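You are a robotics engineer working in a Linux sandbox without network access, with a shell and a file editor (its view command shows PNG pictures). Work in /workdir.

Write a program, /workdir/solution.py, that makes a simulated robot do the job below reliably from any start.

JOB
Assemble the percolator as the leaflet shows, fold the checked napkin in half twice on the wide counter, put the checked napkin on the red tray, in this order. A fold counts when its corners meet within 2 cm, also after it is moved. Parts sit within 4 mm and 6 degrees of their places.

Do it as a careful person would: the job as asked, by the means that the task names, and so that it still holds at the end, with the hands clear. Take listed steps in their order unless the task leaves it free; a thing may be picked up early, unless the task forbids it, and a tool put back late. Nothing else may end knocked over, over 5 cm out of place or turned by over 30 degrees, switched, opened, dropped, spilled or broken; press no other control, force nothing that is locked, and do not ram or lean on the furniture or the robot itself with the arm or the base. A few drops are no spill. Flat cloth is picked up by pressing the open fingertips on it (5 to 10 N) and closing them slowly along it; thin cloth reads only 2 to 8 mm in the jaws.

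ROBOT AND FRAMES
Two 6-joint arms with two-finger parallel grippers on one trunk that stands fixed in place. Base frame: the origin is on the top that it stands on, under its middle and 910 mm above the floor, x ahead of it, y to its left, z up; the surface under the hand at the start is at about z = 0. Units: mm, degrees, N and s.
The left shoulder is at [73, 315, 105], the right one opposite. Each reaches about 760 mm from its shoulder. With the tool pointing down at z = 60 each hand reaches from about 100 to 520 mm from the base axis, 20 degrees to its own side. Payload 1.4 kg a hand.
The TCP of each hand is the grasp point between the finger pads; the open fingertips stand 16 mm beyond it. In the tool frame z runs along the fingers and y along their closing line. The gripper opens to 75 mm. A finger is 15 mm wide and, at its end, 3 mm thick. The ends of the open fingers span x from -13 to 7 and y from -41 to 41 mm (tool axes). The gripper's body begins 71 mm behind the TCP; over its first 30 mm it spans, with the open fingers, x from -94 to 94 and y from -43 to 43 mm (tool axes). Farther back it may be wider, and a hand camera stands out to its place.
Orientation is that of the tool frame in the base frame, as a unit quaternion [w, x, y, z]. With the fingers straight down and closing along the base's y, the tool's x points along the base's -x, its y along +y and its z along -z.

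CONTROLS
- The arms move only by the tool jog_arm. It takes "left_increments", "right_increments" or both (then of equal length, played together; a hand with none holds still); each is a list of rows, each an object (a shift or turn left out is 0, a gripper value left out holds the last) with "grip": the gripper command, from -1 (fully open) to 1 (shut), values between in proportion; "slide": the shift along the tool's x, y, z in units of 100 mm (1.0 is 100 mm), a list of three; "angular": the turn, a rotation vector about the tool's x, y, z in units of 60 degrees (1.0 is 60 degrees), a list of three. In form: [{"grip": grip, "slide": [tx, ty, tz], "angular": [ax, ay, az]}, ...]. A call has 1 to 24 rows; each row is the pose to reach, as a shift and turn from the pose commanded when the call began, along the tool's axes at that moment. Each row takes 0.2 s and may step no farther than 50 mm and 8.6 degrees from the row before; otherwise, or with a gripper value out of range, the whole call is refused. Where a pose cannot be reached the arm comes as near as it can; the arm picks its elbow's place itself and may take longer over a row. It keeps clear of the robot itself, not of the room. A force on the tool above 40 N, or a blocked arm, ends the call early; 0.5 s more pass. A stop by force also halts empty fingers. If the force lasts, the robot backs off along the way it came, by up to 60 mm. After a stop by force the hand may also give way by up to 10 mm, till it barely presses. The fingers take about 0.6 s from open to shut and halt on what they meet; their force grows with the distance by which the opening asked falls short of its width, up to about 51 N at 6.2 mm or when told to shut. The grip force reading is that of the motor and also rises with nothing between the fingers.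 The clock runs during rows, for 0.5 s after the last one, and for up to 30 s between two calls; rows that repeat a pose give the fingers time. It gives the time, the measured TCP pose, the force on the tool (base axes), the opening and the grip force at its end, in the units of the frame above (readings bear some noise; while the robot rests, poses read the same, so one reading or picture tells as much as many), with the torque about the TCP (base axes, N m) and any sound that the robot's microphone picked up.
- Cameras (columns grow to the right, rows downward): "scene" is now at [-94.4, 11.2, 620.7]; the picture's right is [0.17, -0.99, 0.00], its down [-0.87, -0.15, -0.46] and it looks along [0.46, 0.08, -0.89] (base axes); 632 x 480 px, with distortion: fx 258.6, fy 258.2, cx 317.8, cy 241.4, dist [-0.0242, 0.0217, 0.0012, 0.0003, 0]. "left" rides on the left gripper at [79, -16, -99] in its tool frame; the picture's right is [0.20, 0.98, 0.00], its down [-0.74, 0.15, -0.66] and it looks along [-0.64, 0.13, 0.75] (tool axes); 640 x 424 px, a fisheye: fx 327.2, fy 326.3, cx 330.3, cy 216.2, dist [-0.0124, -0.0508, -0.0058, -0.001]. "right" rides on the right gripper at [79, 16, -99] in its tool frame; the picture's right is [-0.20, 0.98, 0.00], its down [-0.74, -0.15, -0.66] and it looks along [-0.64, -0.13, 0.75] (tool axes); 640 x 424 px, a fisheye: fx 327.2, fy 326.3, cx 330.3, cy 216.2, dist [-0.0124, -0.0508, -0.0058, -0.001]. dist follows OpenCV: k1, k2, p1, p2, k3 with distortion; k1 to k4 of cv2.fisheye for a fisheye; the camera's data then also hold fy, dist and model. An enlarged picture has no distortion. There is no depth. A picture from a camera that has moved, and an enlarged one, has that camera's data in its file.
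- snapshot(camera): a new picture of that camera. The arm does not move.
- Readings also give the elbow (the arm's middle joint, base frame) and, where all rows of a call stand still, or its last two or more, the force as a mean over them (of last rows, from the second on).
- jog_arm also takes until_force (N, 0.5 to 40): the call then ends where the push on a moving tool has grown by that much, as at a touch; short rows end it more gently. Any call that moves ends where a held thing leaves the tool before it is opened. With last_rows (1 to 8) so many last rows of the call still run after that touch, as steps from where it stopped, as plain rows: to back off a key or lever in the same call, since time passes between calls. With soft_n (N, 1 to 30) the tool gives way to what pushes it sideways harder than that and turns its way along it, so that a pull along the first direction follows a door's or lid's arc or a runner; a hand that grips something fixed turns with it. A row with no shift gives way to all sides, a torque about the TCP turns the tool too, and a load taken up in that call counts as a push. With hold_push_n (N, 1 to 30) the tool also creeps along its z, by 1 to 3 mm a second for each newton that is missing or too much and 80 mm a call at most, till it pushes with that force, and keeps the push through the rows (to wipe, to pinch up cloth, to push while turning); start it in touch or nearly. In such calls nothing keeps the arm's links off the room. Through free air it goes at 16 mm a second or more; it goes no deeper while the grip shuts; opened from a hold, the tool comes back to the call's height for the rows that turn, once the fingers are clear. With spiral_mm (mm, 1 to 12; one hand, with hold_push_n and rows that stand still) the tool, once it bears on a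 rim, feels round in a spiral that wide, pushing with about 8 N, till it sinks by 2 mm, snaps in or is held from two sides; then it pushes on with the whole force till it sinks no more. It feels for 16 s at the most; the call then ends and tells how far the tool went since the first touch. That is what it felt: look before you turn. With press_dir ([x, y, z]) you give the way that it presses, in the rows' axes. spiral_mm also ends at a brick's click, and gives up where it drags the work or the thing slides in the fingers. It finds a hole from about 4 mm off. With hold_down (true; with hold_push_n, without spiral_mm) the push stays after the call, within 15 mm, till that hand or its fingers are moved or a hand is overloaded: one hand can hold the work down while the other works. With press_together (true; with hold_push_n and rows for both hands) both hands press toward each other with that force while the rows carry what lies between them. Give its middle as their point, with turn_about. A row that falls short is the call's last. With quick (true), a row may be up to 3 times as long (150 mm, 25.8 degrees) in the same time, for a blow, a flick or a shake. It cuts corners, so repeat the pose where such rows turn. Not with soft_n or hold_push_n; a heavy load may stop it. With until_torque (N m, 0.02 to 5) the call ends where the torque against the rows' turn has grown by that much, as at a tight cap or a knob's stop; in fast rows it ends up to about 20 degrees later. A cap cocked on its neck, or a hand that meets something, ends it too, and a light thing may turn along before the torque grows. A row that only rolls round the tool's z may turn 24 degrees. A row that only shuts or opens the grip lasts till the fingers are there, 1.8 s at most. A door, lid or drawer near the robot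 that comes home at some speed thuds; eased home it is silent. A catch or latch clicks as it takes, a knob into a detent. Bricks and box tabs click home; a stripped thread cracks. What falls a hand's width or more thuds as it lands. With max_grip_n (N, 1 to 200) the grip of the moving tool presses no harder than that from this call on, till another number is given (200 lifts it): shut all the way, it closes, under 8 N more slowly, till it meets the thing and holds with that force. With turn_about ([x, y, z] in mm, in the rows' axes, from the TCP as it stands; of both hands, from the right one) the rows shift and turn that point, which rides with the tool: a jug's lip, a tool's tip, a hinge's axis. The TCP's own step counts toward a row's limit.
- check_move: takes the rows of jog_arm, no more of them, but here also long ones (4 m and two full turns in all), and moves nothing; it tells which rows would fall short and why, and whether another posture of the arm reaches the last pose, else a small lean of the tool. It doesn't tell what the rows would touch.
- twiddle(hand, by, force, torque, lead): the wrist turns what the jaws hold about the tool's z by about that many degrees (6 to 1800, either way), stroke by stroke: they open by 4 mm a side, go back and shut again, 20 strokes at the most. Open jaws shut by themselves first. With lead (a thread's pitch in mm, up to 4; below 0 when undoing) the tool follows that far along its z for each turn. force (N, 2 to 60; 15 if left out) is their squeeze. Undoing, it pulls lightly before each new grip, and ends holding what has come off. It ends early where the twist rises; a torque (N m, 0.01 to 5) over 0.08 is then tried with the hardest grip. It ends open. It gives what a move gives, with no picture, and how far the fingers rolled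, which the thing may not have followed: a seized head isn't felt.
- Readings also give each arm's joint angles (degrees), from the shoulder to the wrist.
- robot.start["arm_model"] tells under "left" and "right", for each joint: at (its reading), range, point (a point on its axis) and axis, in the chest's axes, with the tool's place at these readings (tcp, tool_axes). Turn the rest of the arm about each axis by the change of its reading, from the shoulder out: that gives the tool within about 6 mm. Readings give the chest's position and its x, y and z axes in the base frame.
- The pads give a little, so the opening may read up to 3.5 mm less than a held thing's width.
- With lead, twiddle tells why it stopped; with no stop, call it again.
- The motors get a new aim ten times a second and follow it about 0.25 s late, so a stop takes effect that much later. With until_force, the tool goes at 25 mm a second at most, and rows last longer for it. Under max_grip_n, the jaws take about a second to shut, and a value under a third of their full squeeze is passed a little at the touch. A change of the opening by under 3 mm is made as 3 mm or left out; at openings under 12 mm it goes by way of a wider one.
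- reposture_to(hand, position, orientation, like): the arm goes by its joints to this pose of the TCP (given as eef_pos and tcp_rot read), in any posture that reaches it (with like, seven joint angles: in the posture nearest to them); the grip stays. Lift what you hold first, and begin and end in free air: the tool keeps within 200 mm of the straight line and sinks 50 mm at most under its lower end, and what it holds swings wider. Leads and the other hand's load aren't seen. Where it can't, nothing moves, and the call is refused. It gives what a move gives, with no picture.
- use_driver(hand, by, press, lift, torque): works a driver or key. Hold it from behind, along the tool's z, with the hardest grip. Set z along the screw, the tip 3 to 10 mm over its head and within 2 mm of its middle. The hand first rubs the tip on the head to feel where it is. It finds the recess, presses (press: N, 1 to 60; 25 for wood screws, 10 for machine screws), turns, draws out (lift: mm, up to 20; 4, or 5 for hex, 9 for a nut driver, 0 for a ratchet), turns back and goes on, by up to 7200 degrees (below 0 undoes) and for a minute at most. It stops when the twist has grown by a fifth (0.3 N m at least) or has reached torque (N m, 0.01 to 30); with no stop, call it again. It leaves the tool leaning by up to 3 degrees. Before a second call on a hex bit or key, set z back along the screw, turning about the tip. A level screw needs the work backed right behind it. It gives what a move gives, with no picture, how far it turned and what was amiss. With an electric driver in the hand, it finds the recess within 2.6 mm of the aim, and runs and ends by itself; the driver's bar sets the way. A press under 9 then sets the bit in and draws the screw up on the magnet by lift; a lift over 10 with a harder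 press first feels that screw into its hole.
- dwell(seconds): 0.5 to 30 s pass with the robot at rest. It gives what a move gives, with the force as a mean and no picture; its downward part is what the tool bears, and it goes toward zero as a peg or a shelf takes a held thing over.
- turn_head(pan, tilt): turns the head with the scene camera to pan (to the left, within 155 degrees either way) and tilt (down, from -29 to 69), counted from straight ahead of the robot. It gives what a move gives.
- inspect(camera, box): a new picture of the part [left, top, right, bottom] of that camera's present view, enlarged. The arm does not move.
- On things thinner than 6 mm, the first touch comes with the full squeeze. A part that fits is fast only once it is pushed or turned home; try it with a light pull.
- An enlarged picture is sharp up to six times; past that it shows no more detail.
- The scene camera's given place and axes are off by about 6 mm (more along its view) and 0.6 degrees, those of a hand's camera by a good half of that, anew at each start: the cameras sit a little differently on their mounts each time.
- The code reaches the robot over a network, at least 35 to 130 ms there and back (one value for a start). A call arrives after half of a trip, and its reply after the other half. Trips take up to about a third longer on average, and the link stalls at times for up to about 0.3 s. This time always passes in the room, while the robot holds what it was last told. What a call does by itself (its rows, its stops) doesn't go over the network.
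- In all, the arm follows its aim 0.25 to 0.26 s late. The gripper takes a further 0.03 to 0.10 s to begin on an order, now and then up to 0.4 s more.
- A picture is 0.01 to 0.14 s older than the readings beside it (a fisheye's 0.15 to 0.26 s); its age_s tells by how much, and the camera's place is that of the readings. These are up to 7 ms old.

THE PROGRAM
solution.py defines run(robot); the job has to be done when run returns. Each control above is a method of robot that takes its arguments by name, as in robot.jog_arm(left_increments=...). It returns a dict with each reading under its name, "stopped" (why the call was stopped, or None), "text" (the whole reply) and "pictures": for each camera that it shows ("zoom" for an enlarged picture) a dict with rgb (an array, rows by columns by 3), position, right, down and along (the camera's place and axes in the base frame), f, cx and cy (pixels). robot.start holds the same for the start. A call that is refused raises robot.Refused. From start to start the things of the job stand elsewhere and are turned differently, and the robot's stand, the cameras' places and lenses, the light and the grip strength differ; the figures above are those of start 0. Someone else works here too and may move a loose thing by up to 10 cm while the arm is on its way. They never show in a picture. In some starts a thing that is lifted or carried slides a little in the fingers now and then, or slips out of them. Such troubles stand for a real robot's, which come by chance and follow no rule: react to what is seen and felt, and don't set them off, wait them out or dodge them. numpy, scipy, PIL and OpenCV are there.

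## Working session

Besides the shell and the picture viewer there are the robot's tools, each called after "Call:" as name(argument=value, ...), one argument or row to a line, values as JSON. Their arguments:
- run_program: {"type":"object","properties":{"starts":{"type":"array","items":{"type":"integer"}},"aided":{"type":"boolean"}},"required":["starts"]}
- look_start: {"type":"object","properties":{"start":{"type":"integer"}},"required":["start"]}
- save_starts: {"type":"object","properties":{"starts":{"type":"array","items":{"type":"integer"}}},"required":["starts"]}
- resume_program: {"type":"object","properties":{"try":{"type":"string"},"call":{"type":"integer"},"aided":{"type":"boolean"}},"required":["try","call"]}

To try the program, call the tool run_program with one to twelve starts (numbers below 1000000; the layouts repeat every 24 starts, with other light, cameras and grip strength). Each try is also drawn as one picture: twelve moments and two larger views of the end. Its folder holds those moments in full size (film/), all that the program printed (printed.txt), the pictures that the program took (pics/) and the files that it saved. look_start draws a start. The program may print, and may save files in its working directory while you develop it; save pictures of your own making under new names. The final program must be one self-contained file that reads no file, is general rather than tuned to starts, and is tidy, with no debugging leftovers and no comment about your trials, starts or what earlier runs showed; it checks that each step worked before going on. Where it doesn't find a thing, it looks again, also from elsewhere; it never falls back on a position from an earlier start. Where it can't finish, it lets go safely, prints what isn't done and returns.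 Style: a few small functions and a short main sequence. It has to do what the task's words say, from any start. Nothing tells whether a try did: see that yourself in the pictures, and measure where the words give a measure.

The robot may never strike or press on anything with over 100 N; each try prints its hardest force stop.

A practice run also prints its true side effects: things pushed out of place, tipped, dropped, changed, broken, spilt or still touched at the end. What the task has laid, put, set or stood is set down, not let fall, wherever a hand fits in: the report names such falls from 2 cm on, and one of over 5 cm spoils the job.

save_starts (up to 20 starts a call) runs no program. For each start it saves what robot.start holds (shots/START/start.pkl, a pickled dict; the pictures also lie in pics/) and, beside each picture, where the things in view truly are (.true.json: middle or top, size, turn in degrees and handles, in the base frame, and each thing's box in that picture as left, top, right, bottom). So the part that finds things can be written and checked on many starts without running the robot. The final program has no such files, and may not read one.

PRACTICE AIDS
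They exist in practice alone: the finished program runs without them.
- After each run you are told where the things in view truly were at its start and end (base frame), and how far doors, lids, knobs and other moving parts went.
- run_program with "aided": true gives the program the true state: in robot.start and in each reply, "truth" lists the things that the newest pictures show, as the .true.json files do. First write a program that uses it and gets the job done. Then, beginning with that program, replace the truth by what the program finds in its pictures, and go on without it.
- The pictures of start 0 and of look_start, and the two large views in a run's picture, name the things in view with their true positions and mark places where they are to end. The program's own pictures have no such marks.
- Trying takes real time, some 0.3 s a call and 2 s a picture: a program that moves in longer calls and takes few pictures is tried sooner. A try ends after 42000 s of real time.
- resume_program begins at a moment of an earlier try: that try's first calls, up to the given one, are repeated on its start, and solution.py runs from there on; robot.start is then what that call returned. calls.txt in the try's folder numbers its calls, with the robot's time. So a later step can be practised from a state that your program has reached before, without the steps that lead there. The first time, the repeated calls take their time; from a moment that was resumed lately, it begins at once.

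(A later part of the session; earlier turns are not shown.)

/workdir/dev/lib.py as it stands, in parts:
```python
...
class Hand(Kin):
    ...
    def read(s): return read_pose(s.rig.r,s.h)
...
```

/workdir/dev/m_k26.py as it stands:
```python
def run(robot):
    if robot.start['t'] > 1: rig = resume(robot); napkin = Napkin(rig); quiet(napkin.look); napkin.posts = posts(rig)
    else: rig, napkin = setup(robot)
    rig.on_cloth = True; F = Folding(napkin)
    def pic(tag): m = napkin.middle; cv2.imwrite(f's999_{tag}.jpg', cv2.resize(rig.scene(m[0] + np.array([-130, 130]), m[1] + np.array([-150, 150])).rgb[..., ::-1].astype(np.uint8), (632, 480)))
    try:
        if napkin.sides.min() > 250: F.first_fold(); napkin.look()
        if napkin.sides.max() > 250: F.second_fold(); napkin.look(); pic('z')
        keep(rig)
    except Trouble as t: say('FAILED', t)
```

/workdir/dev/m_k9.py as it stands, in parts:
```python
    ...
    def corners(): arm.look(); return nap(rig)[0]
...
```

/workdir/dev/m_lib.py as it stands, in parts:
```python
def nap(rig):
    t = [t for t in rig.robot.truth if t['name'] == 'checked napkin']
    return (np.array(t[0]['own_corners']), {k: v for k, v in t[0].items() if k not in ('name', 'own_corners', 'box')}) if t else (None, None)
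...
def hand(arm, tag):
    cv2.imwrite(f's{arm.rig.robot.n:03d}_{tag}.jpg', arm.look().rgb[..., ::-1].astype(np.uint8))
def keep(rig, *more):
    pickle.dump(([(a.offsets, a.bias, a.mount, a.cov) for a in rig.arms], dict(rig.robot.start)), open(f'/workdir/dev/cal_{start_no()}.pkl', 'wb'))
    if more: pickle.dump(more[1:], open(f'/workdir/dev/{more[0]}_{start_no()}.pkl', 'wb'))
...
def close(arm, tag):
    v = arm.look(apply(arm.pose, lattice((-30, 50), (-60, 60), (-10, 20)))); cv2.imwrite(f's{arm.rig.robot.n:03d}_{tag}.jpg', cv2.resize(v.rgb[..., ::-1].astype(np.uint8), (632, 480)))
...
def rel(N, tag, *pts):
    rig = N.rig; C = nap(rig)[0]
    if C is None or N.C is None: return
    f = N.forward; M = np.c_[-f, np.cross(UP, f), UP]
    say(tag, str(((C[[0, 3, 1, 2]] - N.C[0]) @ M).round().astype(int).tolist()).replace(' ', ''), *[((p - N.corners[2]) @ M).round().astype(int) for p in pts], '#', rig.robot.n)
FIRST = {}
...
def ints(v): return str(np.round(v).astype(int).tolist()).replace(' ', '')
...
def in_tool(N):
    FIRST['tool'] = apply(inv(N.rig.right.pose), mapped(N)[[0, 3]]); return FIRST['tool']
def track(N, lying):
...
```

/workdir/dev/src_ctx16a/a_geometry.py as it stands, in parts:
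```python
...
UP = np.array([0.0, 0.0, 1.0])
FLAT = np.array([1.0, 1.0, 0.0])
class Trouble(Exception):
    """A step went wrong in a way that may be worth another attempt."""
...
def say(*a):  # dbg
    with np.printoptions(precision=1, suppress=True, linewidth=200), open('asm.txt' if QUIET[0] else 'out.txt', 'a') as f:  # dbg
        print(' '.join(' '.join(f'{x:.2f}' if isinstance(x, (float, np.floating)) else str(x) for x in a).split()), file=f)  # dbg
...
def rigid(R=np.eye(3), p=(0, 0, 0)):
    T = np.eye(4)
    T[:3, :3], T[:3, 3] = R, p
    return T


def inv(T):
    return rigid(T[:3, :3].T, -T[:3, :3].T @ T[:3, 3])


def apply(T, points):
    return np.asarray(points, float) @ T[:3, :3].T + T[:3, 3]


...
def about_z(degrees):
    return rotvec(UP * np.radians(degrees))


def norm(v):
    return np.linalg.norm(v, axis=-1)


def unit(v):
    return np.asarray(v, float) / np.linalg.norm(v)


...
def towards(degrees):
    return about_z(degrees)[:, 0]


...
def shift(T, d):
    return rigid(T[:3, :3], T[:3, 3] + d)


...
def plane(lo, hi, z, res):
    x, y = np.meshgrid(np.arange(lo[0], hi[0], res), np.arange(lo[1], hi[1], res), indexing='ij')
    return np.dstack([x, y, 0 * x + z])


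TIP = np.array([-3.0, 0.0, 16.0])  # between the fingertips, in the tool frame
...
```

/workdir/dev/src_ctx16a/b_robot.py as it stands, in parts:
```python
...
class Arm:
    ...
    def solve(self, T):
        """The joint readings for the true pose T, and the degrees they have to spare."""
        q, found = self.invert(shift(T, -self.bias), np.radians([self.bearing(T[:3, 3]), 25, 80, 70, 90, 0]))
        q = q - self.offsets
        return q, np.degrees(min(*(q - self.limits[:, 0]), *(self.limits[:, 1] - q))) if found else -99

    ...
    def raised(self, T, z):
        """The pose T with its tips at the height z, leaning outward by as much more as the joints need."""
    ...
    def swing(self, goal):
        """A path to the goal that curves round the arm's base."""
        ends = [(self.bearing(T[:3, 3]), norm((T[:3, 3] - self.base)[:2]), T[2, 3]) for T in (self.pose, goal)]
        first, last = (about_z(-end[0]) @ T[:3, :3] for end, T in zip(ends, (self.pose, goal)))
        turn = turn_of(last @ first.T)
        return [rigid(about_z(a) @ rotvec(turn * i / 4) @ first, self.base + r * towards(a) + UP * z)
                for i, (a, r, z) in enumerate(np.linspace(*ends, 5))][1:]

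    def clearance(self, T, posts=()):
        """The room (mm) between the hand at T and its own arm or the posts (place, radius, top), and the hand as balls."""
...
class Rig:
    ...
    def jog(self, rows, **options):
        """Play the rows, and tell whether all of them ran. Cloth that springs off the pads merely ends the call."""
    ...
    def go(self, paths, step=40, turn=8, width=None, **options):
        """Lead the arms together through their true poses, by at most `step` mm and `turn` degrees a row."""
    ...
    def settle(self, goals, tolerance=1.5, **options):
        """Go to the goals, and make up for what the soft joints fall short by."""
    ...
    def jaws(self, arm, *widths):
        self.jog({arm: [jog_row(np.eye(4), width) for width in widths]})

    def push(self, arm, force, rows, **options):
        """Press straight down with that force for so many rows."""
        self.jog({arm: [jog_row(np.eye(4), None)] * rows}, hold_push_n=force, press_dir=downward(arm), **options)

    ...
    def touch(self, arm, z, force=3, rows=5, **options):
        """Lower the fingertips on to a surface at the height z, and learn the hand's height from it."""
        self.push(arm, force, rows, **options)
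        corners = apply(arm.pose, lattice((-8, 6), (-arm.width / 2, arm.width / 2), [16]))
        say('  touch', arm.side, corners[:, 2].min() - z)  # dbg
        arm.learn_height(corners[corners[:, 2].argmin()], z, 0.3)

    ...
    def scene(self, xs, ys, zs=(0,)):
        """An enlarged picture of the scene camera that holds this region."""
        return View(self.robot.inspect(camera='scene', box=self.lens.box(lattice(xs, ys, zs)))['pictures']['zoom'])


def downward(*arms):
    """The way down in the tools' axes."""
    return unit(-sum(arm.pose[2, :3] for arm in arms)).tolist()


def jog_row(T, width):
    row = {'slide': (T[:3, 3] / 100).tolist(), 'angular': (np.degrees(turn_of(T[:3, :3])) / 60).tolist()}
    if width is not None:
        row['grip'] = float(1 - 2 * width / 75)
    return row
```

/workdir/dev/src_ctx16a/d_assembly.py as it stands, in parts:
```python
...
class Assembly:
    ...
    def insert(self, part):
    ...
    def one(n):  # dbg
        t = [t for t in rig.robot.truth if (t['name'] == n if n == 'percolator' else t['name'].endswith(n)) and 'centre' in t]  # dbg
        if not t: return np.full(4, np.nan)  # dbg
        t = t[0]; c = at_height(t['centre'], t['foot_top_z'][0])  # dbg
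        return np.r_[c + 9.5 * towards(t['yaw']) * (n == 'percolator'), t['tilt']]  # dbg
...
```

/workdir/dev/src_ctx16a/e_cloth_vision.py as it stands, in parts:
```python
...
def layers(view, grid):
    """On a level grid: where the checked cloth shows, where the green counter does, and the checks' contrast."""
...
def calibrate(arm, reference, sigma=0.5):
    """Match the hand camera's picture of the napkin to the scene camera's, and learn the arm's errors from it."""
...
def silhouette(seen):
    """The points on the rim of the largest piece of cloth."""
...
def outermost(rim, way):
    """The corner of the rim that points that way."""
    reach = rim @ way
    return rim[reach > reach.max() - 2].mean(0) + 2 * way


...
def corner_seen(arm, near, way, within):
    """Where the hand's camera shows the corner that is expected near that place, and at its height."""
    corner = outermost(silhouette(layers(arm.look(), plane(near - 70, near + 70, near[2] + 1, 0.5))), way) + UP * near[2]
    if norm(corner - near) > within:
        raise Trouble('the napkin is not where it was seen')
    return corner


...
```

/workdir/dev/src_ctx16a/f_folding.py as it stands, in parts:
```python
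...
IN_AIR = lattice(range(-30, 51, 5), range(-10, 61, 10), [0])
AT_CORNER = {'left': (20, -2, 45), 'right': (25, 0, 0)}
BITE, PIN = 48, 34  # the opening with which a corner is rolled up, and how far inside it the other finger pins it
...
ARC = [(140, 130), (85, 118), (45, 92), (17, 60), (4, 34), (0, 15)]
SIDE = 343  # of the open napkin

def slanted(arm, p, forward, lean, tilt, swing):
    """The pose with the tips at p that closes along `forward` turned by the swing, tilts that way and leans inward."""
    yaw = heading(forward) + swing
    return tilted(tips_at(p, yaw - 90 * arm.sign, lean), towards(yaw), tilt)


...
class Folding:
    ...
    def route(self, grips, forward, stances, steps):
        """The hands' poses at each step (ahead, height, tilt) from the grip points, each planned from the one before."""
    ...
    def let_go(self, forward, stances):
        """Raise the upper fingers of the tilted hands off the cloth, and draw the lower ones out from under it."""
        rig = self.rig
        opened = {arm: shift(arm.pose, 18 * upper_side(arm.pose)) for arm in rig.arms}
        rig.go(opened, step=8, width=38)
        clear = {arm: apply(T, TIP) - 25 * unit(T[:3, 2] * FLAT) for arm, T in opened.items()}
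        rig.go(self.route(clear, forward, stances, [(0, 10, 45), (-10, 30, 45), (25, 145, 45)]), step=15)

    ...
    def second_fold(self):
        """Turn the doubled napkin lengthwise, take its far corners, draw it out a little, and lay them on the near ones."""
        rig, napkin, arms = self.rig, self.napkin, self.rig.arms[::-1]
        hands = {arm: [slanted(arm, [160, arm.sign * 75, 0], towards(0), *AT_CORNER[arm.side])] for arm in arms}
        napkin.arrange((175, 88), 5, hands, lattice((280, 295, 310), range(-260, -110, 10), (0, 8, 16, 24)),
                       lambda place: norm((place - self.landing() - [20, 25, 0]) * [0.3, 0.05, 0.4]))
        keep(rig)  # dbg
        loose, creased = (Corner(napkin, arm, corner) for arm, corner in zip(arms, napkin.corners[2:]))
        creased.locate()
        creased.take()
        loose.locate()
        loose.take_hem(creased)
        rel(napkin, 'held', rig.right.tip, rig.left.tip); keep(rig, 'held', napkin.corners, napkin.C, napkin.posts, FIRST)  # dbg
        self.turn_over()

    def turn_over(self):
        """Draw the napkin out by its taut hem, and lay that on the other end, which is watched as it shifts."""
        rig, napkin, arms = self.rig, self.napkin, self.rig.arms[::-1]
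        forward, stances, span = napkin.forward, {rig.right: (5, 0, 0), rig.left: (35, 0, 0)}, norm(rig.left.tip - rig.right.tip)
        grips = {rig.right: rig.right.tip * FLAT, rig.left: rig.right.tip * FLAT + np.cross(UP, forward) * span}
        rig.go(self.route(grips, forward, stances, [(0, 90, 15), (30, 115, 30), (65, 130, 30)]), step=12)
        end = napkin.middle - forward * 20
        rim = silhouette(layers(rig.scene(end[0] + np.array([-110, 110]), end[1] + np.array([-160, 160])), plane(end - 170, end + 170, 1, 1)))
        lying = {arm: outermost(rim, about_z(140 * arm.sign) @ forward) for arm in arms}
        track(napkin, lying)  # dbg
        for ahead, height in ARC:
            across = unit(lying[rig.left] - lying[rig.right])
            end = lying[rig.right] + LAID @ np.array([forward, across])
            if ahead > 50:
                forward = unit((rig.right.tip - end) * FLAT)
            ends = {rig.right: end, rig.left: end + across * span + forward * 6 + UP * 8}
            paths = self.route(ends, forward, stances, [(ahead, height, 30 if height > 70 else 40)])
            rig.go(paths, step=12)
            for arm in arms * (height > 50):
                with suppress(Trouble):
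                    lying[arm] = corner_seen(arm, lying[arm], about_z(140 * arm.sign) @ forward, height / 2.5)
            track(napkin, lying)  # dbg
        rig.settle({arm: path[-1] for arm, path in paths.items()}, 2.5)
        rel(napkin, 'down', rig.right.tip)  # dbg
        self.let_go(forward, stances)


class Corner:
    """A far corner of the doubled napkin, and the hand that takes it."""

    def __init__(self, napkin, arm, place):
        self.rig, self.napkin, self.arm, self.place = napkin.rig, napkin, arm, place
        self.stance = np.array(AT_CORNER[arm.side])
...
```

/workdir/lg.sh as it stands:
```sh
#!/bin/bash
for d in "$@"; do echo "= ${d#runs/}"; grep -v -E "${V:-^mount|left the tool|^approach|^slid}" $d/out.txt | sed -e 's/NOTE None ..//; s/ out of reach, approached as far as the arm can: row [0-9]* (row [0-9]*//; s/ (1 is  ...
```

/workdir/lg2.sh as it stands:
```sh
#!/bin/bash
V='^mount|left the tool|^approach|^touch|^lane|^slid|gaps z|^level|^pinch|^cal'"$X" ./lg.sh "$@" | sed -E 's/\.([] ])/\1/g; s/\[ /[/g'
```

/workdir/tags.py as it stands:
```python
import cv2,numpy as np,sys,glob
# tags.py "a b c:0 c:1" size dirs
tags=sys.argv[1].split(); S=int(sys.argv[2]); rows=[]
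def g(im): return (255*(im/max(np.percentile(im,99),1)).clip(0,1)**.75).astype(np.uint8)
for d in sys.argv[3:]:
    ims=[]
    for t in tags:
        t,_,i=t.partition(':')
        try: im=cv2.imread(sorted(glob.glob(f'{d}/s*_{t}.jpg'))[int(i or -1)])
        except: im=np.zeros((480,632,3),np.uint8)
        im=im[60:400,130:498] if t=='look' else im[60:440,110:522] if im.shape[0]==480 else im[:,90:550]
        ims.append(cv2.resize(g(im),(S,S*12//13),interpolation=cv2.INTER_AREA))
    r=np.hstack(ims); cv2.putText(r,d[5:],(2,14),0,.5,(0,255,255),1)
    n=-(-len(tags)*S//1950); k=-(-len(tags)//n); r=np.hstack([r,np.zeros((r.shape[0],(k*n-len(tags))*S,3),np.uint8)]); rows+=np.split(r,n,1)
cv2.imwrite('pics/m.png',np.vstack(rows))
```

```bash
cd /workdir; X='|^arr' ./lg2.sh runs/122* runs/123*; grep -a "clamp\|sight" runs/120*/out.txt; python3 tags.py "k:0 k:1 a c:0 c:1 R:0 R:3 R:5 R:6 L:2 L:4 z" 320 runs/122* runs/123*
```

```text
= 122_start113
roll 34 27 1.80
K [[-3,1,0],[3,11,1],[337,4,0],[343,8,1]] [46 147 13] # 38
up [[-4,2,7],[3,16,12],[337,3,0],[343,7,1]] [82 116 85] # 41
sight [-1,-2,0]
clamp 2.10 [[40,-5,6],[23,0,-7]]
held [[18,-1,5],[26,6,23],[328,-2,0],[324,-3,1]] [27 42 15] [83 115 85] # 48
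trk [502,-168,133] D [38,-4,8] N [279,-185] err [-17,-4] L [255,-18] 172 2
trk [423,-153,129] D [43,-2,10] N [285,-186] err [-6,6] L [246,-17] 166 12
trk [371,-148,119] D [42,-4,11] N [287,-187] err [-4,11] L [240,-17] 165 15
trk [332,-139,94] D [44,-5,12] N [287,-186] err [-3,11] L [243,-13] 167 14
trk [308,-133,61] D [48,1,12] N [290,-188] err [0,17] L [236,-14] 166 19
trk [298,-128,34] D [50,1,11] N [290,-188] err [0,17] L [236,-14] 166 19
trk [296,-130,19] D [50,2,12] N [291,-188] err [-1,17] L [236,-14] 166 19
down [[181,55,5],[190,68,15],[192,50,0],[187,49,2]] [166 110 18] # 81
look [320 -109] 7 [166 173] gaps 4 3 19 4 19 21 [[2,-4],[0,-5],[4,-5],[-6,13]] z 24 # 85
= 123_start1
look [296 -211] 11 [339 162] gaps 10 8 [[-8,3],[-10,-2]] z 18 # 30
roll 35 32 2.00
K [[-2,-6,0],[-2,13,1],[335,1,0],[341,3,1]] [40 134 9] # 69
up [[-3,-2,5],[2,17,14],[336,-1,0],[341,0,1]] [80 104 85] # 72
sight [-1,-5,4]
clamp 2.00 [[28,-13,4],[19,3,9]]
held [[24,1,13],[41,8,12],[337,-1,0],[343,0,1]] [31 36 17] [80 104 86] # 79
trk [510,-215,131] D [37,-5,11] N [266,-240] err [-8,-4] L [245,-78] 167 4
trk [417,-206,131] D [39,-4,13] N [273,-241] err [2,5] L [230,-86] 157 16
trk [362,-203,116] D [39,-5,13] N [277,-241] err [1,6] L [239,-120] 122 19
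trk [325,-198,94] D [37,-6,12] N [279,-242] err [1,8] L [239,-120] 121 19
trk [298,-193,59] D [38,-3,14] N [281,-243] err [1,11] L [239,-120] 120 21
trk [287,-191,34] D [36,-8,8] N [282,-243] err [0,11] L [239,-120] 120 21
trk [289,-191,21] D [35,-9,8] N [288,-243] err [-6,11] L [239,-120] 120 21
down [[182,60,8],[192,77,8],[197,45,0],[201,46,3]] [181 102 19] # 112
look [321 -155] 16 [169 167] gaps 28 26 38 5 58 55 [[2,3],[11,-18],[7,-16],[-19,31]] z 29 # 116
sight [1,4,-4]
clamp 2.10 [[36,-7,2],[18,0,1]]
```

View /workdir/pics/m.png

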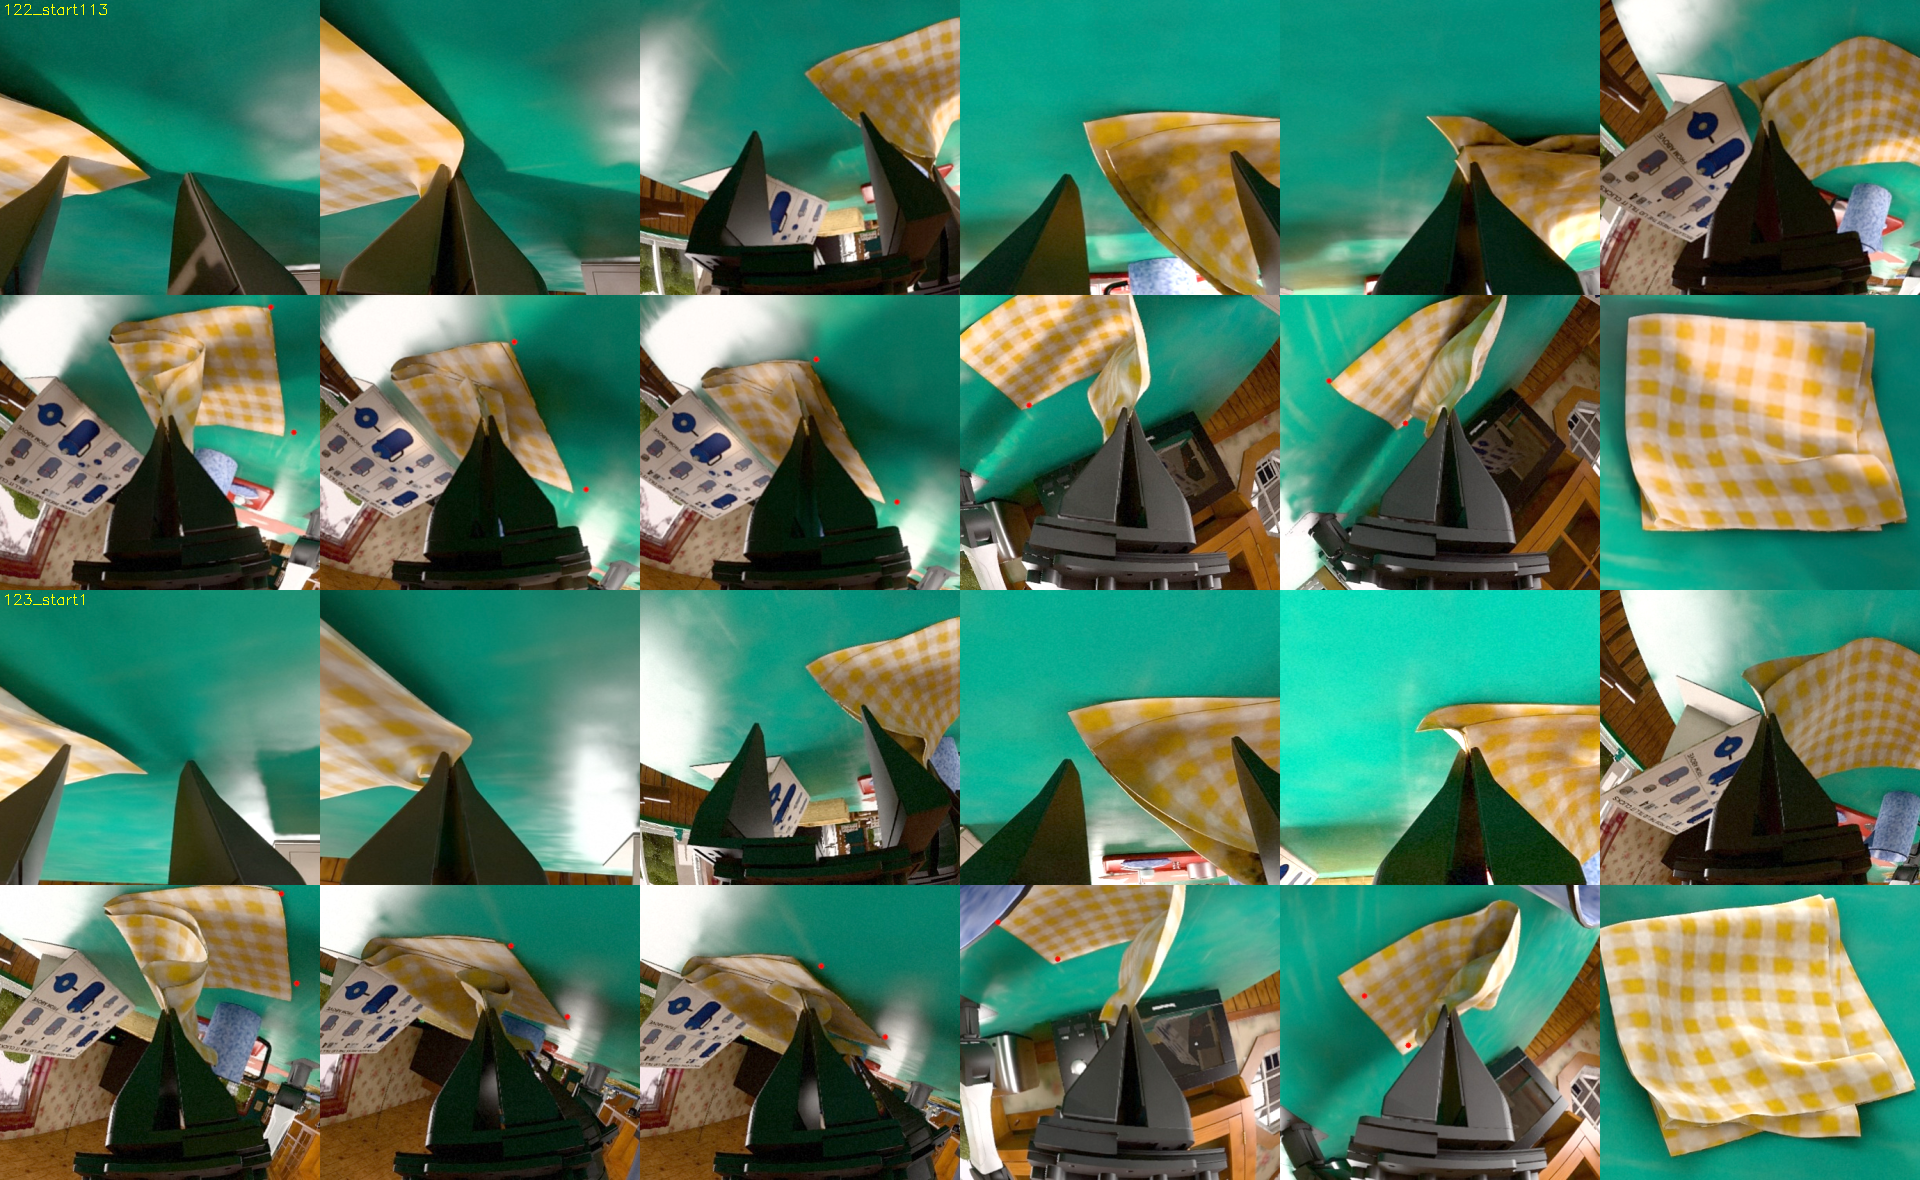

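```bash
cd /workdir; for d in runs/100_* runs/103_start{1,113,14,2,7} runs/105* runs/106*; do echo "= $d"; grep -a '^scrape\|^held\|^down\|^D \|^len' $d/out.txt | cut -c1-120; done
```

```text
= runs/100_start101
scrape [7, -3, 10, -4, 28] 1.70 -48 [[7,-11,11],[13,-10,5]]
scrape [0, -6, 3, -8, 31] 1.50 -35
held [[25,20,25],[28,12,27],[339,2,0],[344,5,1]] [25 22 22] # 157
down [[178,6,19],[179,-1,19],[188,-10,0],[193,-9,1]] [174 4 16] # 166
= runs/100_start113
scrape [5, -3, 4, -5, 24] 1.80 -44 [[-8,2,15],[2,2,9]]
scrape [4, -4, 4, -6, 28] 1.80 -50
held [[28,20,26],[32,9,26],[339,-4,0],[347,2,1]] [27 17 24] # 146
down [[193,35,16],[193,22,15],[181,11,0],[190,14,1]] [187 30 16] # 155
= runs/100_start90
scrape [5, -3, 4, -4, 20] 1.90 -48 [[7,-2,14],[17,-2,16]]
scrape [4, -4, 3, -6, 27] 1.90 -42
held [[25,19,23],[28,10,16],[339,3,0],[348,3,1]] [25 21 22] # 157
down [[189,9,16],[185,0,11],[211,-5,0],[219,-4,1]] [188 8 16] # 166
= runs/100_start99
scrape [5, -3, 10, -4, 29] 2.30 -53 [[3,7,9],[11,8,4]]
scrape [5, -4, 3, -6, 23] 0.00 -23
= runs/103_start1
scrape [6, -3, 11, -4, 28] 1.60 19 [[-13,-39,51],[-4,2,16]]
scrape [7, -2, 6, -3, 19] 2.00 50 [[-6,2,6],[-1,3,13]]
scrape [5, -4, 3, -5, 22] 2.00 45
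held [[39,23,28],[39,22,19],[336,-8,0],[345,-7,0]] [34 37 21] # 205
down [[182,1,22],[176,0,15],[171,-16,0],[180,-17,1]] [174 8 15] # 219
= runs/103_start113
scrape [7, -3, 4, -5, 23] 1.00 24 [[-2,-28,59],[3,1,11]]
scrape [4, -3, 8, -4, 23] 2.10 45 [[0,-1,17],[4,1,-8]]
scrape [5, -2, 3, -5, 31] 1.80 48
held [[41,35,18],[46,19,37],[340,-3,0],[347,0,1]] [39 38 22] # 195
down [[189,42,10],[199,22,22],[190,14,-1],[195,17,1]] [187 41 19] # 209
= runs/103_start14
scrape [7, -2, 11, -3, 26] 1.60 52 [[-7,2,13],[-2,2,10]]
scrape [4, -4, 3, -7, 32] 1.60 44
held [[26,20,23],[29,14,22],[343,-7,0],[351,0,0]] [27 25 21] # 248
down [[191,15,12],[192,8,13],[193,-10,0],[202,-4,1]] [191 16 14] # 262
= runs/103_start2
scrape [6, -2, 11, -4, 27] 1.60 20 [[-2,-36,53],[6,4,3]]
scrape [8, -2, 6, -3, 20] 2.00 39 [[7,3,7],[15,4,-10]]
scrape [1, -6, 4, -6, 18] 2.00 37
held [[42,24,25],[47,10,35],[336,-2,0],[344,-1,1]] [35 34 21] # 211
down [[191,11,14],[198,-2,25],[188,-8,-1],[196,-9,0]] [184 14 16] # 225
= runs/103_start7
scrape [6, -2, 10, -4, 30] 1.70 51 [[19,1,11],[25,2,6]]
scrape [6, -2, 3, -5, 40] 0.00 17
scrape [6, -3, 4, -4, 28] 1.50 29
held [[26,20,27],[28,13,29],[336,1,0],[342,3,1]] [26 26 22] # 289
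down [[183,9,21],[181,1,23],[179,-13,0],[186,-12,1]] [178 9 16] # 303
= runs/105_start2
scrape [5, -2, 7, -3, 19] 1.60 50 [[-2,3,17],[7,3,12]]
scrape [4, -3, 12, -6, 41] 1.60 43
held [[25,21,21],[28,12,20],[342,-9,0],[351,-4,1]] [25 18 21] # 51
D 231 217 L 350 333 off 0 3 z 149 154
len 179 161 108
down [[157,71,8],[155,61,9],[154,23,0],[164,22,2]] [154 68 16] # 76
= runs/106_start7
scrape [5, -2, 8, -3, 21] 1.70 51 [[18,1,12],[23,2,7]]
scrape [4, -2, 4, -5, 36] 2.10 41
held [[26,13,27],[28,6,28],[337,3,0],[342,5,1]] [26 18 21] # 51
D 219 224 L 332 328 off 0 -1 z 146 150
len 149 120 94
down [[159,28,19],[157,21,20],[162,0,0],[168,1,1]] [153 28 14] # 76
```

```bash
cd /workdir; ls runs/103_start2/s*_[bc].jpg runs/103_start7/s*_[bc].jpg runs/103_start14/s*_[bc].jpg runs/103_start1/s*_[bc].jpg | wc -l; python3 tags.py "b:0 c:0 b:1 c:1 b:2 c:2" 320 runs/103_start{14,1,2,7}
```

```text
22
```

View /workdir/pics/m.png

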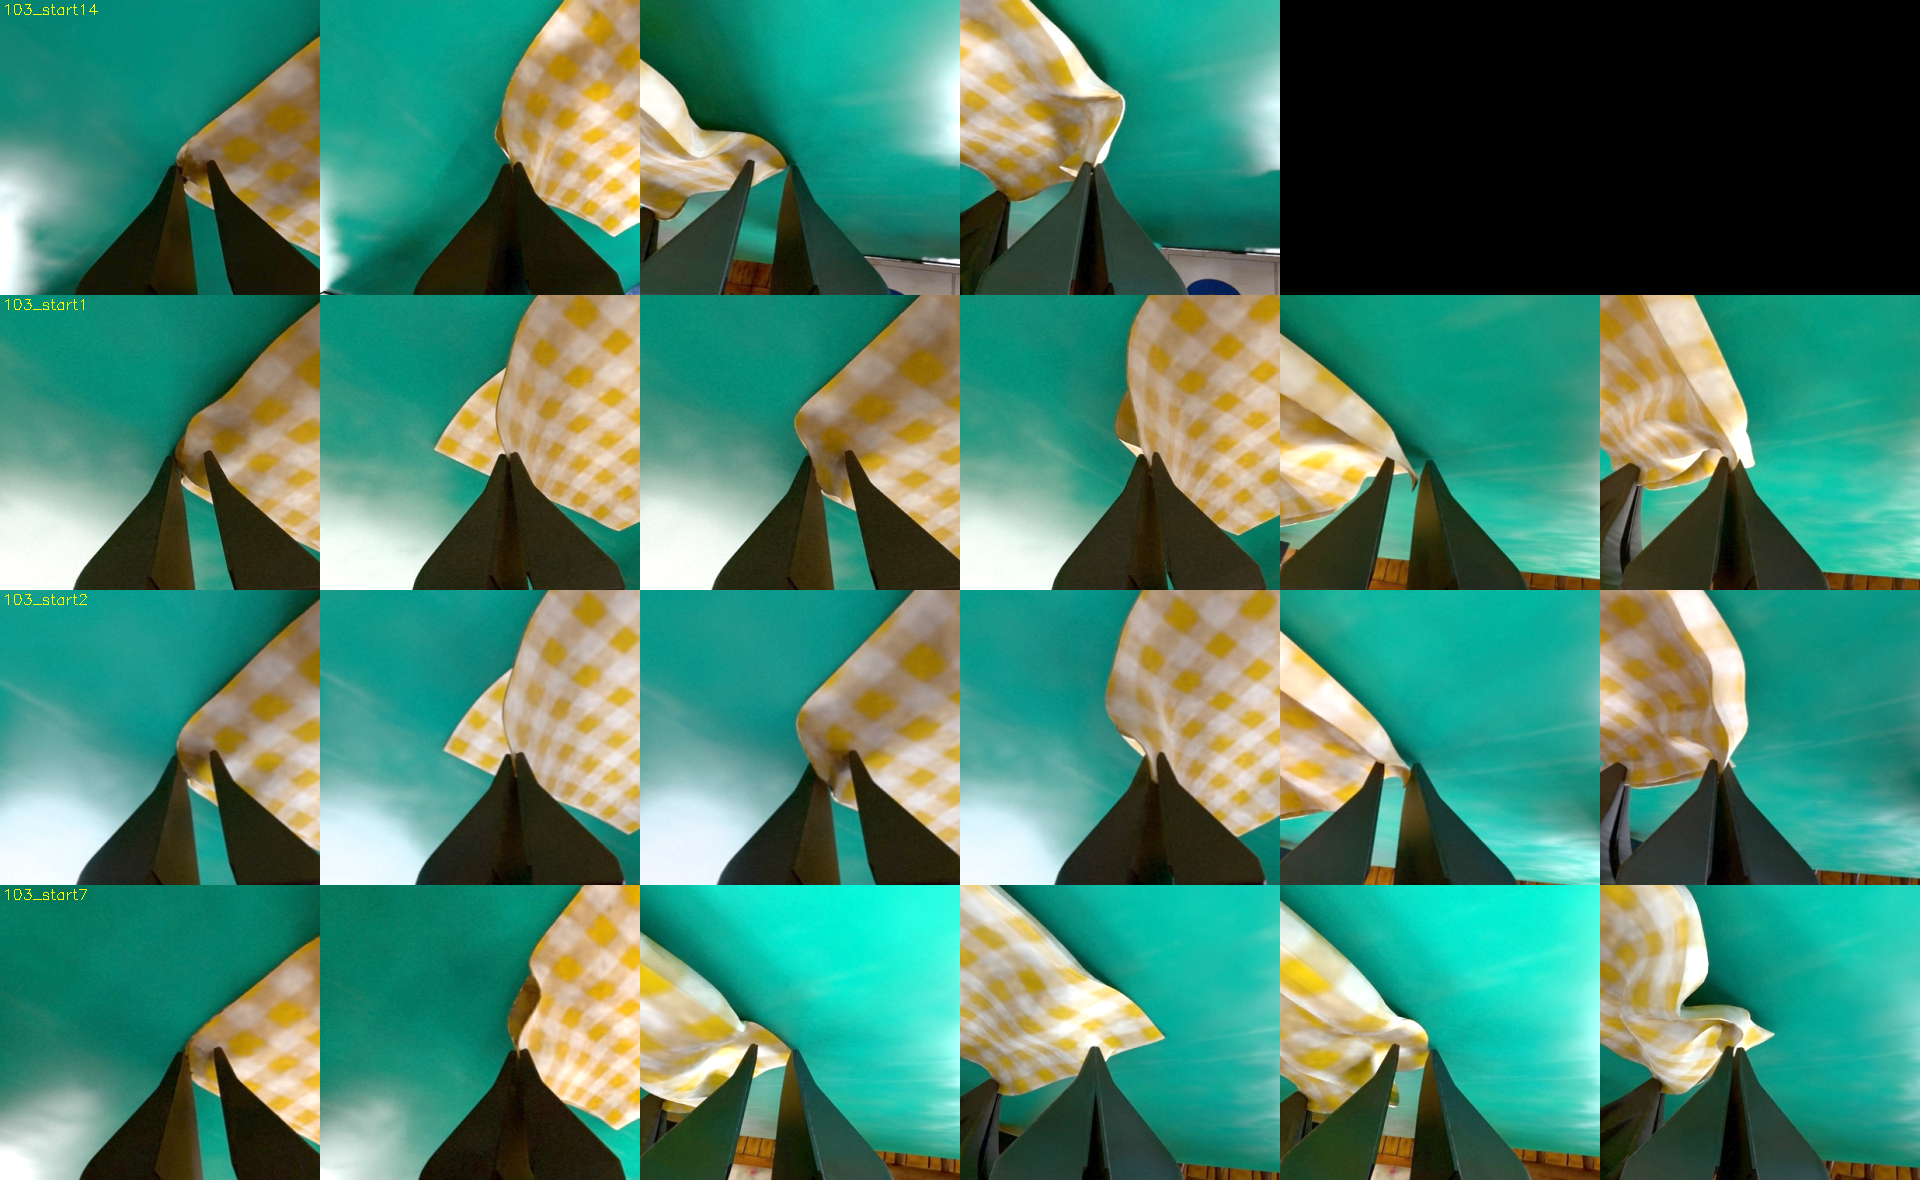

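```bash
cd /workdir; cp -r dev/src dev/src_ctx17a
python3 - <<'EOF'
p='/workdir/dev/src/f_folding.py'; s=open(p).read()
a=s.index("AT_CORNER = "); b=s.index("SIDE = 343")
s=s[:a]+'''AT_CORNER = {'left': (25, 0, -15), 'right': (0, -7.5, -35)}
BITE, SCRAPE = 38, 15  # the opening and the force with which a corner is scraped up
LAID = (14, 11)  # how far the right fingertips stop short of the lying corner, and inside it
ARC = [(140, 130), (90, 115), (55, 88), (30, 55)]
'''+s[b:]
a=s.index("        loose, creased = (Corner")
s=s[:a]+'''        loose, creased = (Corner(napkin, arm, corner) for arm, corner in zip(arms, napkin.corners[2:]))
        loose.take()
        creased.take_hem(loose)
        rel(napkin, 'held', rig.right.tip, rig.left.tip); keep(rig, 'held', napkin.corners, napkin.C, napkin.posts, FIRST)  # dbg
        self.turn_over()

    def turn_over(self):
        """Draw the napkin out by its taut hem, and lay that on the other end, which is watched as it shifts."""
        rig, napkin, arms = self.rig, self.napkin, self.rig.arms[::-1]
        forward, stances, span = napkin.forward, {rig.right: (30, 0, 0), rig.left: (15, 0, 0)}, norm(rig.left.tip - rig.right.tip) - 5
        grips = {rig.right: napkin.corners[2] - forward * 40 + np.cross(UP, forward) * LAID[1]}
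        grips[rig.left] = grips[rig.right] + np.cross(UP, forward) * span
        rig.go(self.route(grips, forward, stances, [(0, 90, 15), (45, 115, 30), (85, 130, 30)]), step=12)
        end = napkin.middle - forward * 20
        rim = silhouette(layers(rig.scene(end[0] + np.array([-110, 110]), end[1] + np.array([-160, 160])), plane(end - 170, end + 170, 1, 1)))
        lying = {arm: outermost(rim, about_z(140 * arm.sign) @ forward) for arm in arms}
        track(napkin, lying)  # dbg

        def hover(ahead, height):
            across = unit(lying[rig.left] - lying[rig.right])
            end = lying[rig.right] + LAID @ np.array([forward, across])
            ends = {rig.right: end, rig.left: end + across * span + UP * 8}
            paths = self.route(ends, forward, stances, [(ahead, height, 30 if height > 70 else 40)])
            rig.settle({arm: path[0] for arm, path in paths.items()}, max(height / 4, 2.5), step=12)
            for arm in arms * (height > 25):
                with suppress(Trouble):
                    lying[arm] = corner_seen(arm, lying[arm], about_z(140 * arm.sign) @ forward, 15 + height / 4)
            track(napkin, lying)  # dbg

        for ahead, height in ARC:
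            if ahead > 50:
                forward = unit((rig.right.tip - lying[rig.right] - np.cross(UP, forward) * LAID[1]) * FLAT)
            hover(ahead, height)
        hover(14, 16)
        rig.touch(rig.right, 3, 2, 6)
        rig.go({rig.right: shift(rig.right.pose, UP * 25)}, step=10)
        hover(10, 28)
        hover(0, 13)
        rel(napkin, 'down', rig.right.tip); keep(rig, 'down', forward, napkin.corners, napkin.C, napkin.posts, FIRST)  # dbg
        self.let_go(forward, stances)


class Corner:
    """A far corner of the doubled napkin, and the hand that takes it."""

    def __init__(self, napkin, arm, place):
        self.rig, self.napkin, self.arm, self.place = napkin.rig, napkin, arm, place
        self.stance = np.array(AT_CORNER[arm.side])
        self.out, self.diagonal = (about_z(angle) @ napkin.forward for angle in (self.stance[2], 45 * arm.sign))

    def pose(self, distance, z):
        """The hand's pose at the height z, with the open outer finger that far beyond the corner."""
        p = self.place + self.out * (distance - BITE / 2)
        return self.arm.raised(slanted(self.arm, p, self.napkin.forward, *self.stance), z)

    @property
    def slope(self):
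        """The tilt that the hand really has; it nears zero as the inner finger comes down on the cloth."""
        closing = self.arm.pose[:3, 1]
        return np.degrees(np.arcsin(closing[2] * np.sign(closing @ self.out)))

    def look(self):
        self.place = corner_seen(self.arm, self.place, self.diagonal, 40)

    def approach(self):
        """Set the outer finger on the counter just beyond the corner, and the inner one on the cloth."""
        rig, arm = self.rig, self.arm
        rig.go({arm: self.pose(15, 45)}, width=BITE)
        self.look()
        rig.settle({arm: self.pose(15, 18)}, 3, step=15)
        rig.touch(arm, 0, 4, 8)
        self.look()
        if rig.robot.truth: FIRST.setdefault('map', (self.place - nap(rig)[0][0]) * FLAT)  # dbg
        rig.go({arm: shift(arm.pose, UP * 25)}, step=10)
        rig.settle({arm: self.pose(5, 8)}, step=10)
        rig.push(arm, SCRAPE, 6, hold_down=True)

    def drag(self, distances, widths):
        arm = self.arm
        rows = [jog_row(inv(arm.pose) @ shift(arm.pose, -self.out * d), width) for d, width in zip(distances, widths)]
        self.rig.jog({arm: rows}, hold_push_n=SCRAPE, press_dir=downward(arm), hold_down=True)

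    def scrape(self):
        """Sweep the corner into the jaws. The soft wrist, bent by the drag, keeps the outer finger under both layers."""
        arm, start = self.arm, self.arm.tip
        tilt = lambda: round(self.slope); self.log = [round((start - self.place) @ self.out + BITE / 2), tilt()]  # dbg
        for _ in range(10):
            if (start - arm.tip) @ self.out < (3 if self.slope > -3.7 else 14):
                self.drag((3, 6, 9), [None] * 3)
        self.log += [tilt(), round((start - arm.tip) @ self.out)]  # dbg
        self.drag(np.arange(1, 7) * 1.5, BITE - np.arange(1, 7) * 4)
        self.log += [tilt(), round((start - arm.tip) @ self.out), round((arm.tip - self.place) @ np.cross(UP, self.out))]; close(arm, 'b')  # dbg
        self.rig.jaws(arm, 0, 0)

    def is_held(self):
        """Lift the corner and look whether a layer has stayed behind."""
        rig, arm = self.rig, self.arm
        rig.go({arm: shift(arm.pose, UP * 35 + self.out * 20)}, step=10)
        rig.go({arm: self.pose(-35, 50)}, step=10)
        rim = silhouette(layers(arm.look(), plane(self.place - 90, self.place + 90, 1, 1)))
        cleared = (self.place - outermost(rim, self.out)) @ self.out
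        say('scrape', self.log, arm.width, round(cleared), ints(in_tool(self.napkin))); close(arm, 'c')  # dbg
        return arm.width > 0.5 and cleared > 32

    def take(self):
        """Get hold of the corner with both its layers, and begin to turn it over like a page, which raises the hem."""
        rig, arm, home, forward = self.rig, self.arm, self.place, self.napkin.forward
        rig.go({arm: arm.swing(self.pose(15, 220))}, width=BITE)
        rig.go({arm: self.pose(15, 120)})
        calibrate(arm, self.napkin.seen, 2)
        for _ in range(4):
            self.approach()
            self.scrape()
            if self.is_held():
                return rig.settle({arm: slanted(arm, home - forward * 55 + np.cross(UP, forward) * 45 + UP * 105, forward, 35, 0, -15)}, 5, step=10)
            rig.go({arm: self.pose(-11, 8)}, step=8)
            rig.go({arm: self.pose(15, 45)}, step=8, width=BITE)
            self.stance[1] += 1
        raise Trouble('the fingers do not catch the corner')

    def take_hem(self, held):
        """Take both layers of the hem by their faces, where it rises from this corner to the held one."""
        rig, arm, forward = self.rig, self.arm, self.napkin.forward
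        beside = slanted(arm, self.place + np.cross(UP, forward) * 30, forward, *self.stance)
        rig.go({arm: arm.swing(arm.raised(beside, 220))}, width=55)
        rig.go({arm: [arm.raised(beside, z) for z in (120, 60, 25)]}, step=25)
        rig.touch(arm, 0, 4, 10)
        rig.go({arm: arm.raised(beside, 50)}, step=15)
        seen = corner_seen(arm, self.place + UP * 5, about_z(60) @ forward, 60)
        hand(arm, 'a'); hand(rig.right, 'a'); rel(self.napkin, 'up', held.arm.tip, self.place, seen)  # dbg
        p = seen + 35 * unit(held.arm.tip - seen)
        T = slanted(arm, p, forward, *self.stance) @ rigid(p=(0, 0, 18))
        z = max(apply(T, TIP)[2], 8)
        rig.go({arm: arm.raised(shift(T, T[:3, 0] * 25), z + 55)}, step=20)
        rig.settle({arm: arm.raised(T, z)}, step=10)
        close(arm, 'd')  # dbg
        rig.jaws(arm, 45, 30, 15, 0, 0)
        close(arm, 'd'); say('clamp', arm.width)  # dbg


'''
open(p,'w').write(s)
p='/workdir/dev/src/e_cloth_vision.py'; s=open(p).read()
a=s.index("    corner = outermost(silhouette(layers(arm.look(), plane(near - 70"); b=s.index("        raise Trouble('the napkin is not where it was seen')",a)
s=s[:a]+'''    seen = layers(arm.look(), plane(near - 70, near + 70, near[2] + 1, 0.5))
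    corner = outermost(silhouette(seen), way) + UP * near[2]
    if norm(corner - near) > within or np.mean(seen.counter[norm(seen.grid - corner - way * 4) < 8]) < 0.5:
'''+s[b:]
open(p,'w').write(s)
EOF
python3 dev/build.py dev/m_k26.py; cat dev/off.py | head -30
```

```text
1613 lines
import sys,pickle,types,importlib.util; sys.path.insert(0,'/workdir/dev')
import numpy as np
from layouts import layout
spec=importlib.util.spec_from_file_location('S','/workdir/solution.py'); S=importlib.util.module_from_spec(spec); spec.loader.exec_module(S)
def rig(s): return S.Rig(types.SimpleNamespace(start=pickle.load(open(f'/workdir/shots/{s}/start.pkl','rb'))))
def posts(l):
    pot=l['pot']; h=S.towards(l['handle'])
    return [(pot,44,118),(pot,10,150),(pot+65*h,15,110),(pot-50*h,10,118),(S.MAST,30,600),(np.array([330,l['door']+65-5000,0]),5000,300)]
```

```bash
cd /workdir; python3 - <<'EOF'
p='/workdir/dev/src/f_folding.py'; s=open(p).read()
a=s.index("    def approach(self):\n"); b=s.index("    def drag(self")
s=s[:a]+'''    def approach(self):
        self.rig.go({self.arm: self.arm.swing(self.pose(15, 220))}, width=BITE)
        self.rig.go({self.arm: self.pose(15, 120)})
        calibrate(self.arm, self.napkin.seen, 2)

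    def locate(self):
        """Find the counter's height and the corner's place from close by."""
        rig, arm = self.rig, self.arm
        rig.go({arm: self.pose(15, 45)}, width=BITE)
        self.look()
        rig.settle({arm: self.pose(15, 18)}, 3, step=15)
        rig.touch(arm, 0, 4, 8)
        self.look()
        if rig.robot.truth and arm is rig.right: FIRST.setdefault('map', (self.place - nap(rig)[0][0]) * FLAT)  # dbg
        rig.go({arm: shift(arm.pose, UP * 25)}, step=10)

'''+s[b:]
s=s.replace('''        arm, start = self.arm, self.arm.tip
        tilt = ''','''        rig, arm = self.rig, self.arm
        rig.settle({arm: self.pose(5, 8)}, step=10)
        rig.push(arm, SCRAPE, 6, hold_down=True)
        start = arm.tip
        tilt = ''').replace("        self.rig.jaws(arm, 0, 0)\n\n    def is_held","        rig.jaws(arm, 0, 0)\n\n    def is_held")
s=s.replace('''        rig.go({arm: arm.swing(self.pose(15, 220))}, width=BITE)
        rig.go({arm: self.pose(15, 120)})
        calibrate(arm, self.napkin.seen, 2)
        for _ in range(4):
            self.approach()
''','''        self.approach()
        for _ in range(4):
            self.locate()
''')
a=s.index("        beside = slanted("); b=s.index("        seen = corner_seen(arm, self.place + UP * 5")
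s=s[:a]+s[b:]
s=s.replace('''        loose.take()
        creased.take_hem(loose)''','''        creased.approach()
        creased.locate()
        rig.go({rig.left: creased.pose(15, 55)}, width=55)
        loose.take()
        creased.take_hem(loose)''')
open(p,'w').write(s)
EOF
python3 dev/build.py dev/m_k26.py; cat > /tmp/t.py <<'EOF'
import sys; sys.path.insert(0,'/workdir/dev')
from off import *
from off import S
R=rig(17); UP=S.UP
def apart(A,B):
    a,b=R.left.clearance(A)[1][:,None],R.right.clearance(B)[1]
    return np.min(S.norm(a[...,:3]-b[...,:3])-a[...,3]-b[...,3])
for mid,h in (((295,-130),8),((296,-211),11),((300,-250),0),((295,-230),20)):
    f=S.towards(h); l=np.cross(UP,f); m=np.r_[mid,0]; D=m+f*172-l*82; K=m+f*172+l*82
    Rs=R.right.raised(S.slanted(R.right,D-f*25+l*18,f,0,-7.5,-35),2); Rc=R.right.raised(S.slanted(R.right,D-f*44+l*31,f,0,-7.5,-35),50)
    Lw=R.left.raised(S.slanted(R.left,K,f,25,0,-15),55)
    Ru=S.slanted(R.right,D-f*55+l*45+UP*105,f,35,0,-15); Lc=R.left.raised(S.slanted(R.left,K-l*50-f*15,f,25,0,-15),8); La=R.left.raised(S.slanted(R.left,K-l*28-f*15,f,25,0,-15),63)
    print(mid,h,[round(apart(*x)) for x in ((Lw,Rs),(Lw,Rc),(Lw,Ru),(La,Ru),(Lc,Ru))],[round(a.solve(T)[1]) for a,T in ((R.right,Ru),(R.left,Lc))],np.round(Lc[:3,2],2))
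EOF
python3 /tmp/t.py
```

```text
1615 lines
(295, -130) 8 [51, 33, 108, 78, 47] [28, 22] [-0.05 -0.42 -0.91]
(296, -211) 11 [59, 50, 112, 81, 59] [16, 12] [ 0.03 -0.49 -0.87]
(300, -250) 0 [75, 84, 117, 86, 80] [18, 25] [ 0.09 -0.66 -0.74]
(295, -230) 20 [45, 41, 108, 79, 52] [9, 12] [ 0.06 -0.45 -0.89]
```

Call:
resume_program(
  try="103_start113",
  call=122,
  aided=true,
)

```text
start 113: the program ran to its end; ended at 301 s after 107 calls; force stops 0; side effects: none; picture: runs/127_start113/film.png
truly, at the start (base frame, mm): percolator middle [354.0, 130.0, 58.0], turned -171.0 degrees; pump stem middle [406.0, 272.0, 56.0], turned -91.0 degrees; coil spring middle [351.0, 337.0, 12.0], turned -91.0 degrees; coffee strainer middle [414.0, 398.0, 22.0], turned -91.0 degrees; spreader disc middle [282.0, 400.0, 10.0], turned -91.0 degrees; percolator lid middle [288.0, 276.0, 24.0], turned -91.0 degrees; checked napkin middle [415.0, -180.0, 0.0], its own corners [[209.0, -39.0, 1.0], [275.0, -375.0, 1.0], [612.0, -316.0, 1.0], [545.0, 21.0, 1.0]], 100% lying open; wide counter top [400.0, 70.0, 0.0], turned -90.0 degrees; red tray top [347.0, 333.0, 4.0], turned -91.0 degrees; red tray middle [347.0, 333.0, 6.0], turned -91.0 degrees; microwave door middle [481.0, -493.0, 144.0], turned to 0.0 degrees (shut 0.0, open 100.0); microwave time dial middle [236.0, -468.0, 149.0], turned to 0.0 degrees (shut 0.0, open 330.0); microwave stop button middle [258.0, -477.0, 47.0], slid to -0.0 (shut 0.0, open 2.0); microwave start button middle [214.0, -477.0, 47.0], slid to -0.0 (shut 0.0, open 2.0); percolator leaflet middle [708.0, 161.0, 133.0], turned -84.0 degrees; microwave turntable middle [472.0, -663.0, 49.0], turned to 0.0 degrees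 (shut 0.0, open 90.0)
truly, at the end (base frame, mm): percolator middle [354.0, 130.0, 58.0], turned -171.0 degrees; pump stem middle [406.0, 272.0, 56.0], turned -91.0 degrees; coffee strainer middle [414.0, 398.0, 22.0], turned -91.0 degrees; spreader disc middle [282.0, 400.0, 10.0], turned -91.0 degrees; percolator lid middle [288.0, 276.0, 24.0], turned -91.0 degrees; checked napkin middle [291.0, -158.0, 2.0], its own corners [[463.0, -204.0, 14.0], [143.0, -265.0, 1.0], [135.0, -263.0, 2.0], [463.0, -204.0, 16.0]], 52% lying open; wide counter top [400.0, 70.0, 0.0], turned -90.0 degrees; microwave door middle [481.0, -493.0, 144.0], turned to 0.0 degrees (shut 0.0, open 100.0); microwave stop button middle [258.0, -477.0, 47.0], slid to -0.0 (shut 0.0, open 2.0); percolator leaflet middle [708.0, 161.0, 133.0], turned -84.0 degrees; microwave time dial middle [236.0, -468.0, 149.0], turned to 0.0 degrees (shut 0.0, open 330.0); microwave start button middle [214.0, -477.0, 47.0], slid to -0.0 (shut 0.0, open 2.0); red tray middle [347.0, 333.0, 6.0], turned -91.0 degrees
truly, parts that move: microwave door turns from 0 (shut) to 100 (open) degrees: 0 at the start, 0 to 0 on the way, 0 at the end; microwave time dial turns from 0 (shut) to 330 (open) degrees: 0 at the start, 0 to 0 on the way, 0 at the end; microwave stop button slides from 0 (shut) to 2 (open) mm: -0 at the start, -0 to -0 on the way, -0 at the end; microwave start button slides from 0 (shut) to 2 (open) mm: -0 at the start, -0 to -0 on the way, -0 at the end; microwave turntable turns from 0 (shut) to 90 (open) degrees: 0 at the start, 0 to 0 on the way, 0 at the end
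```

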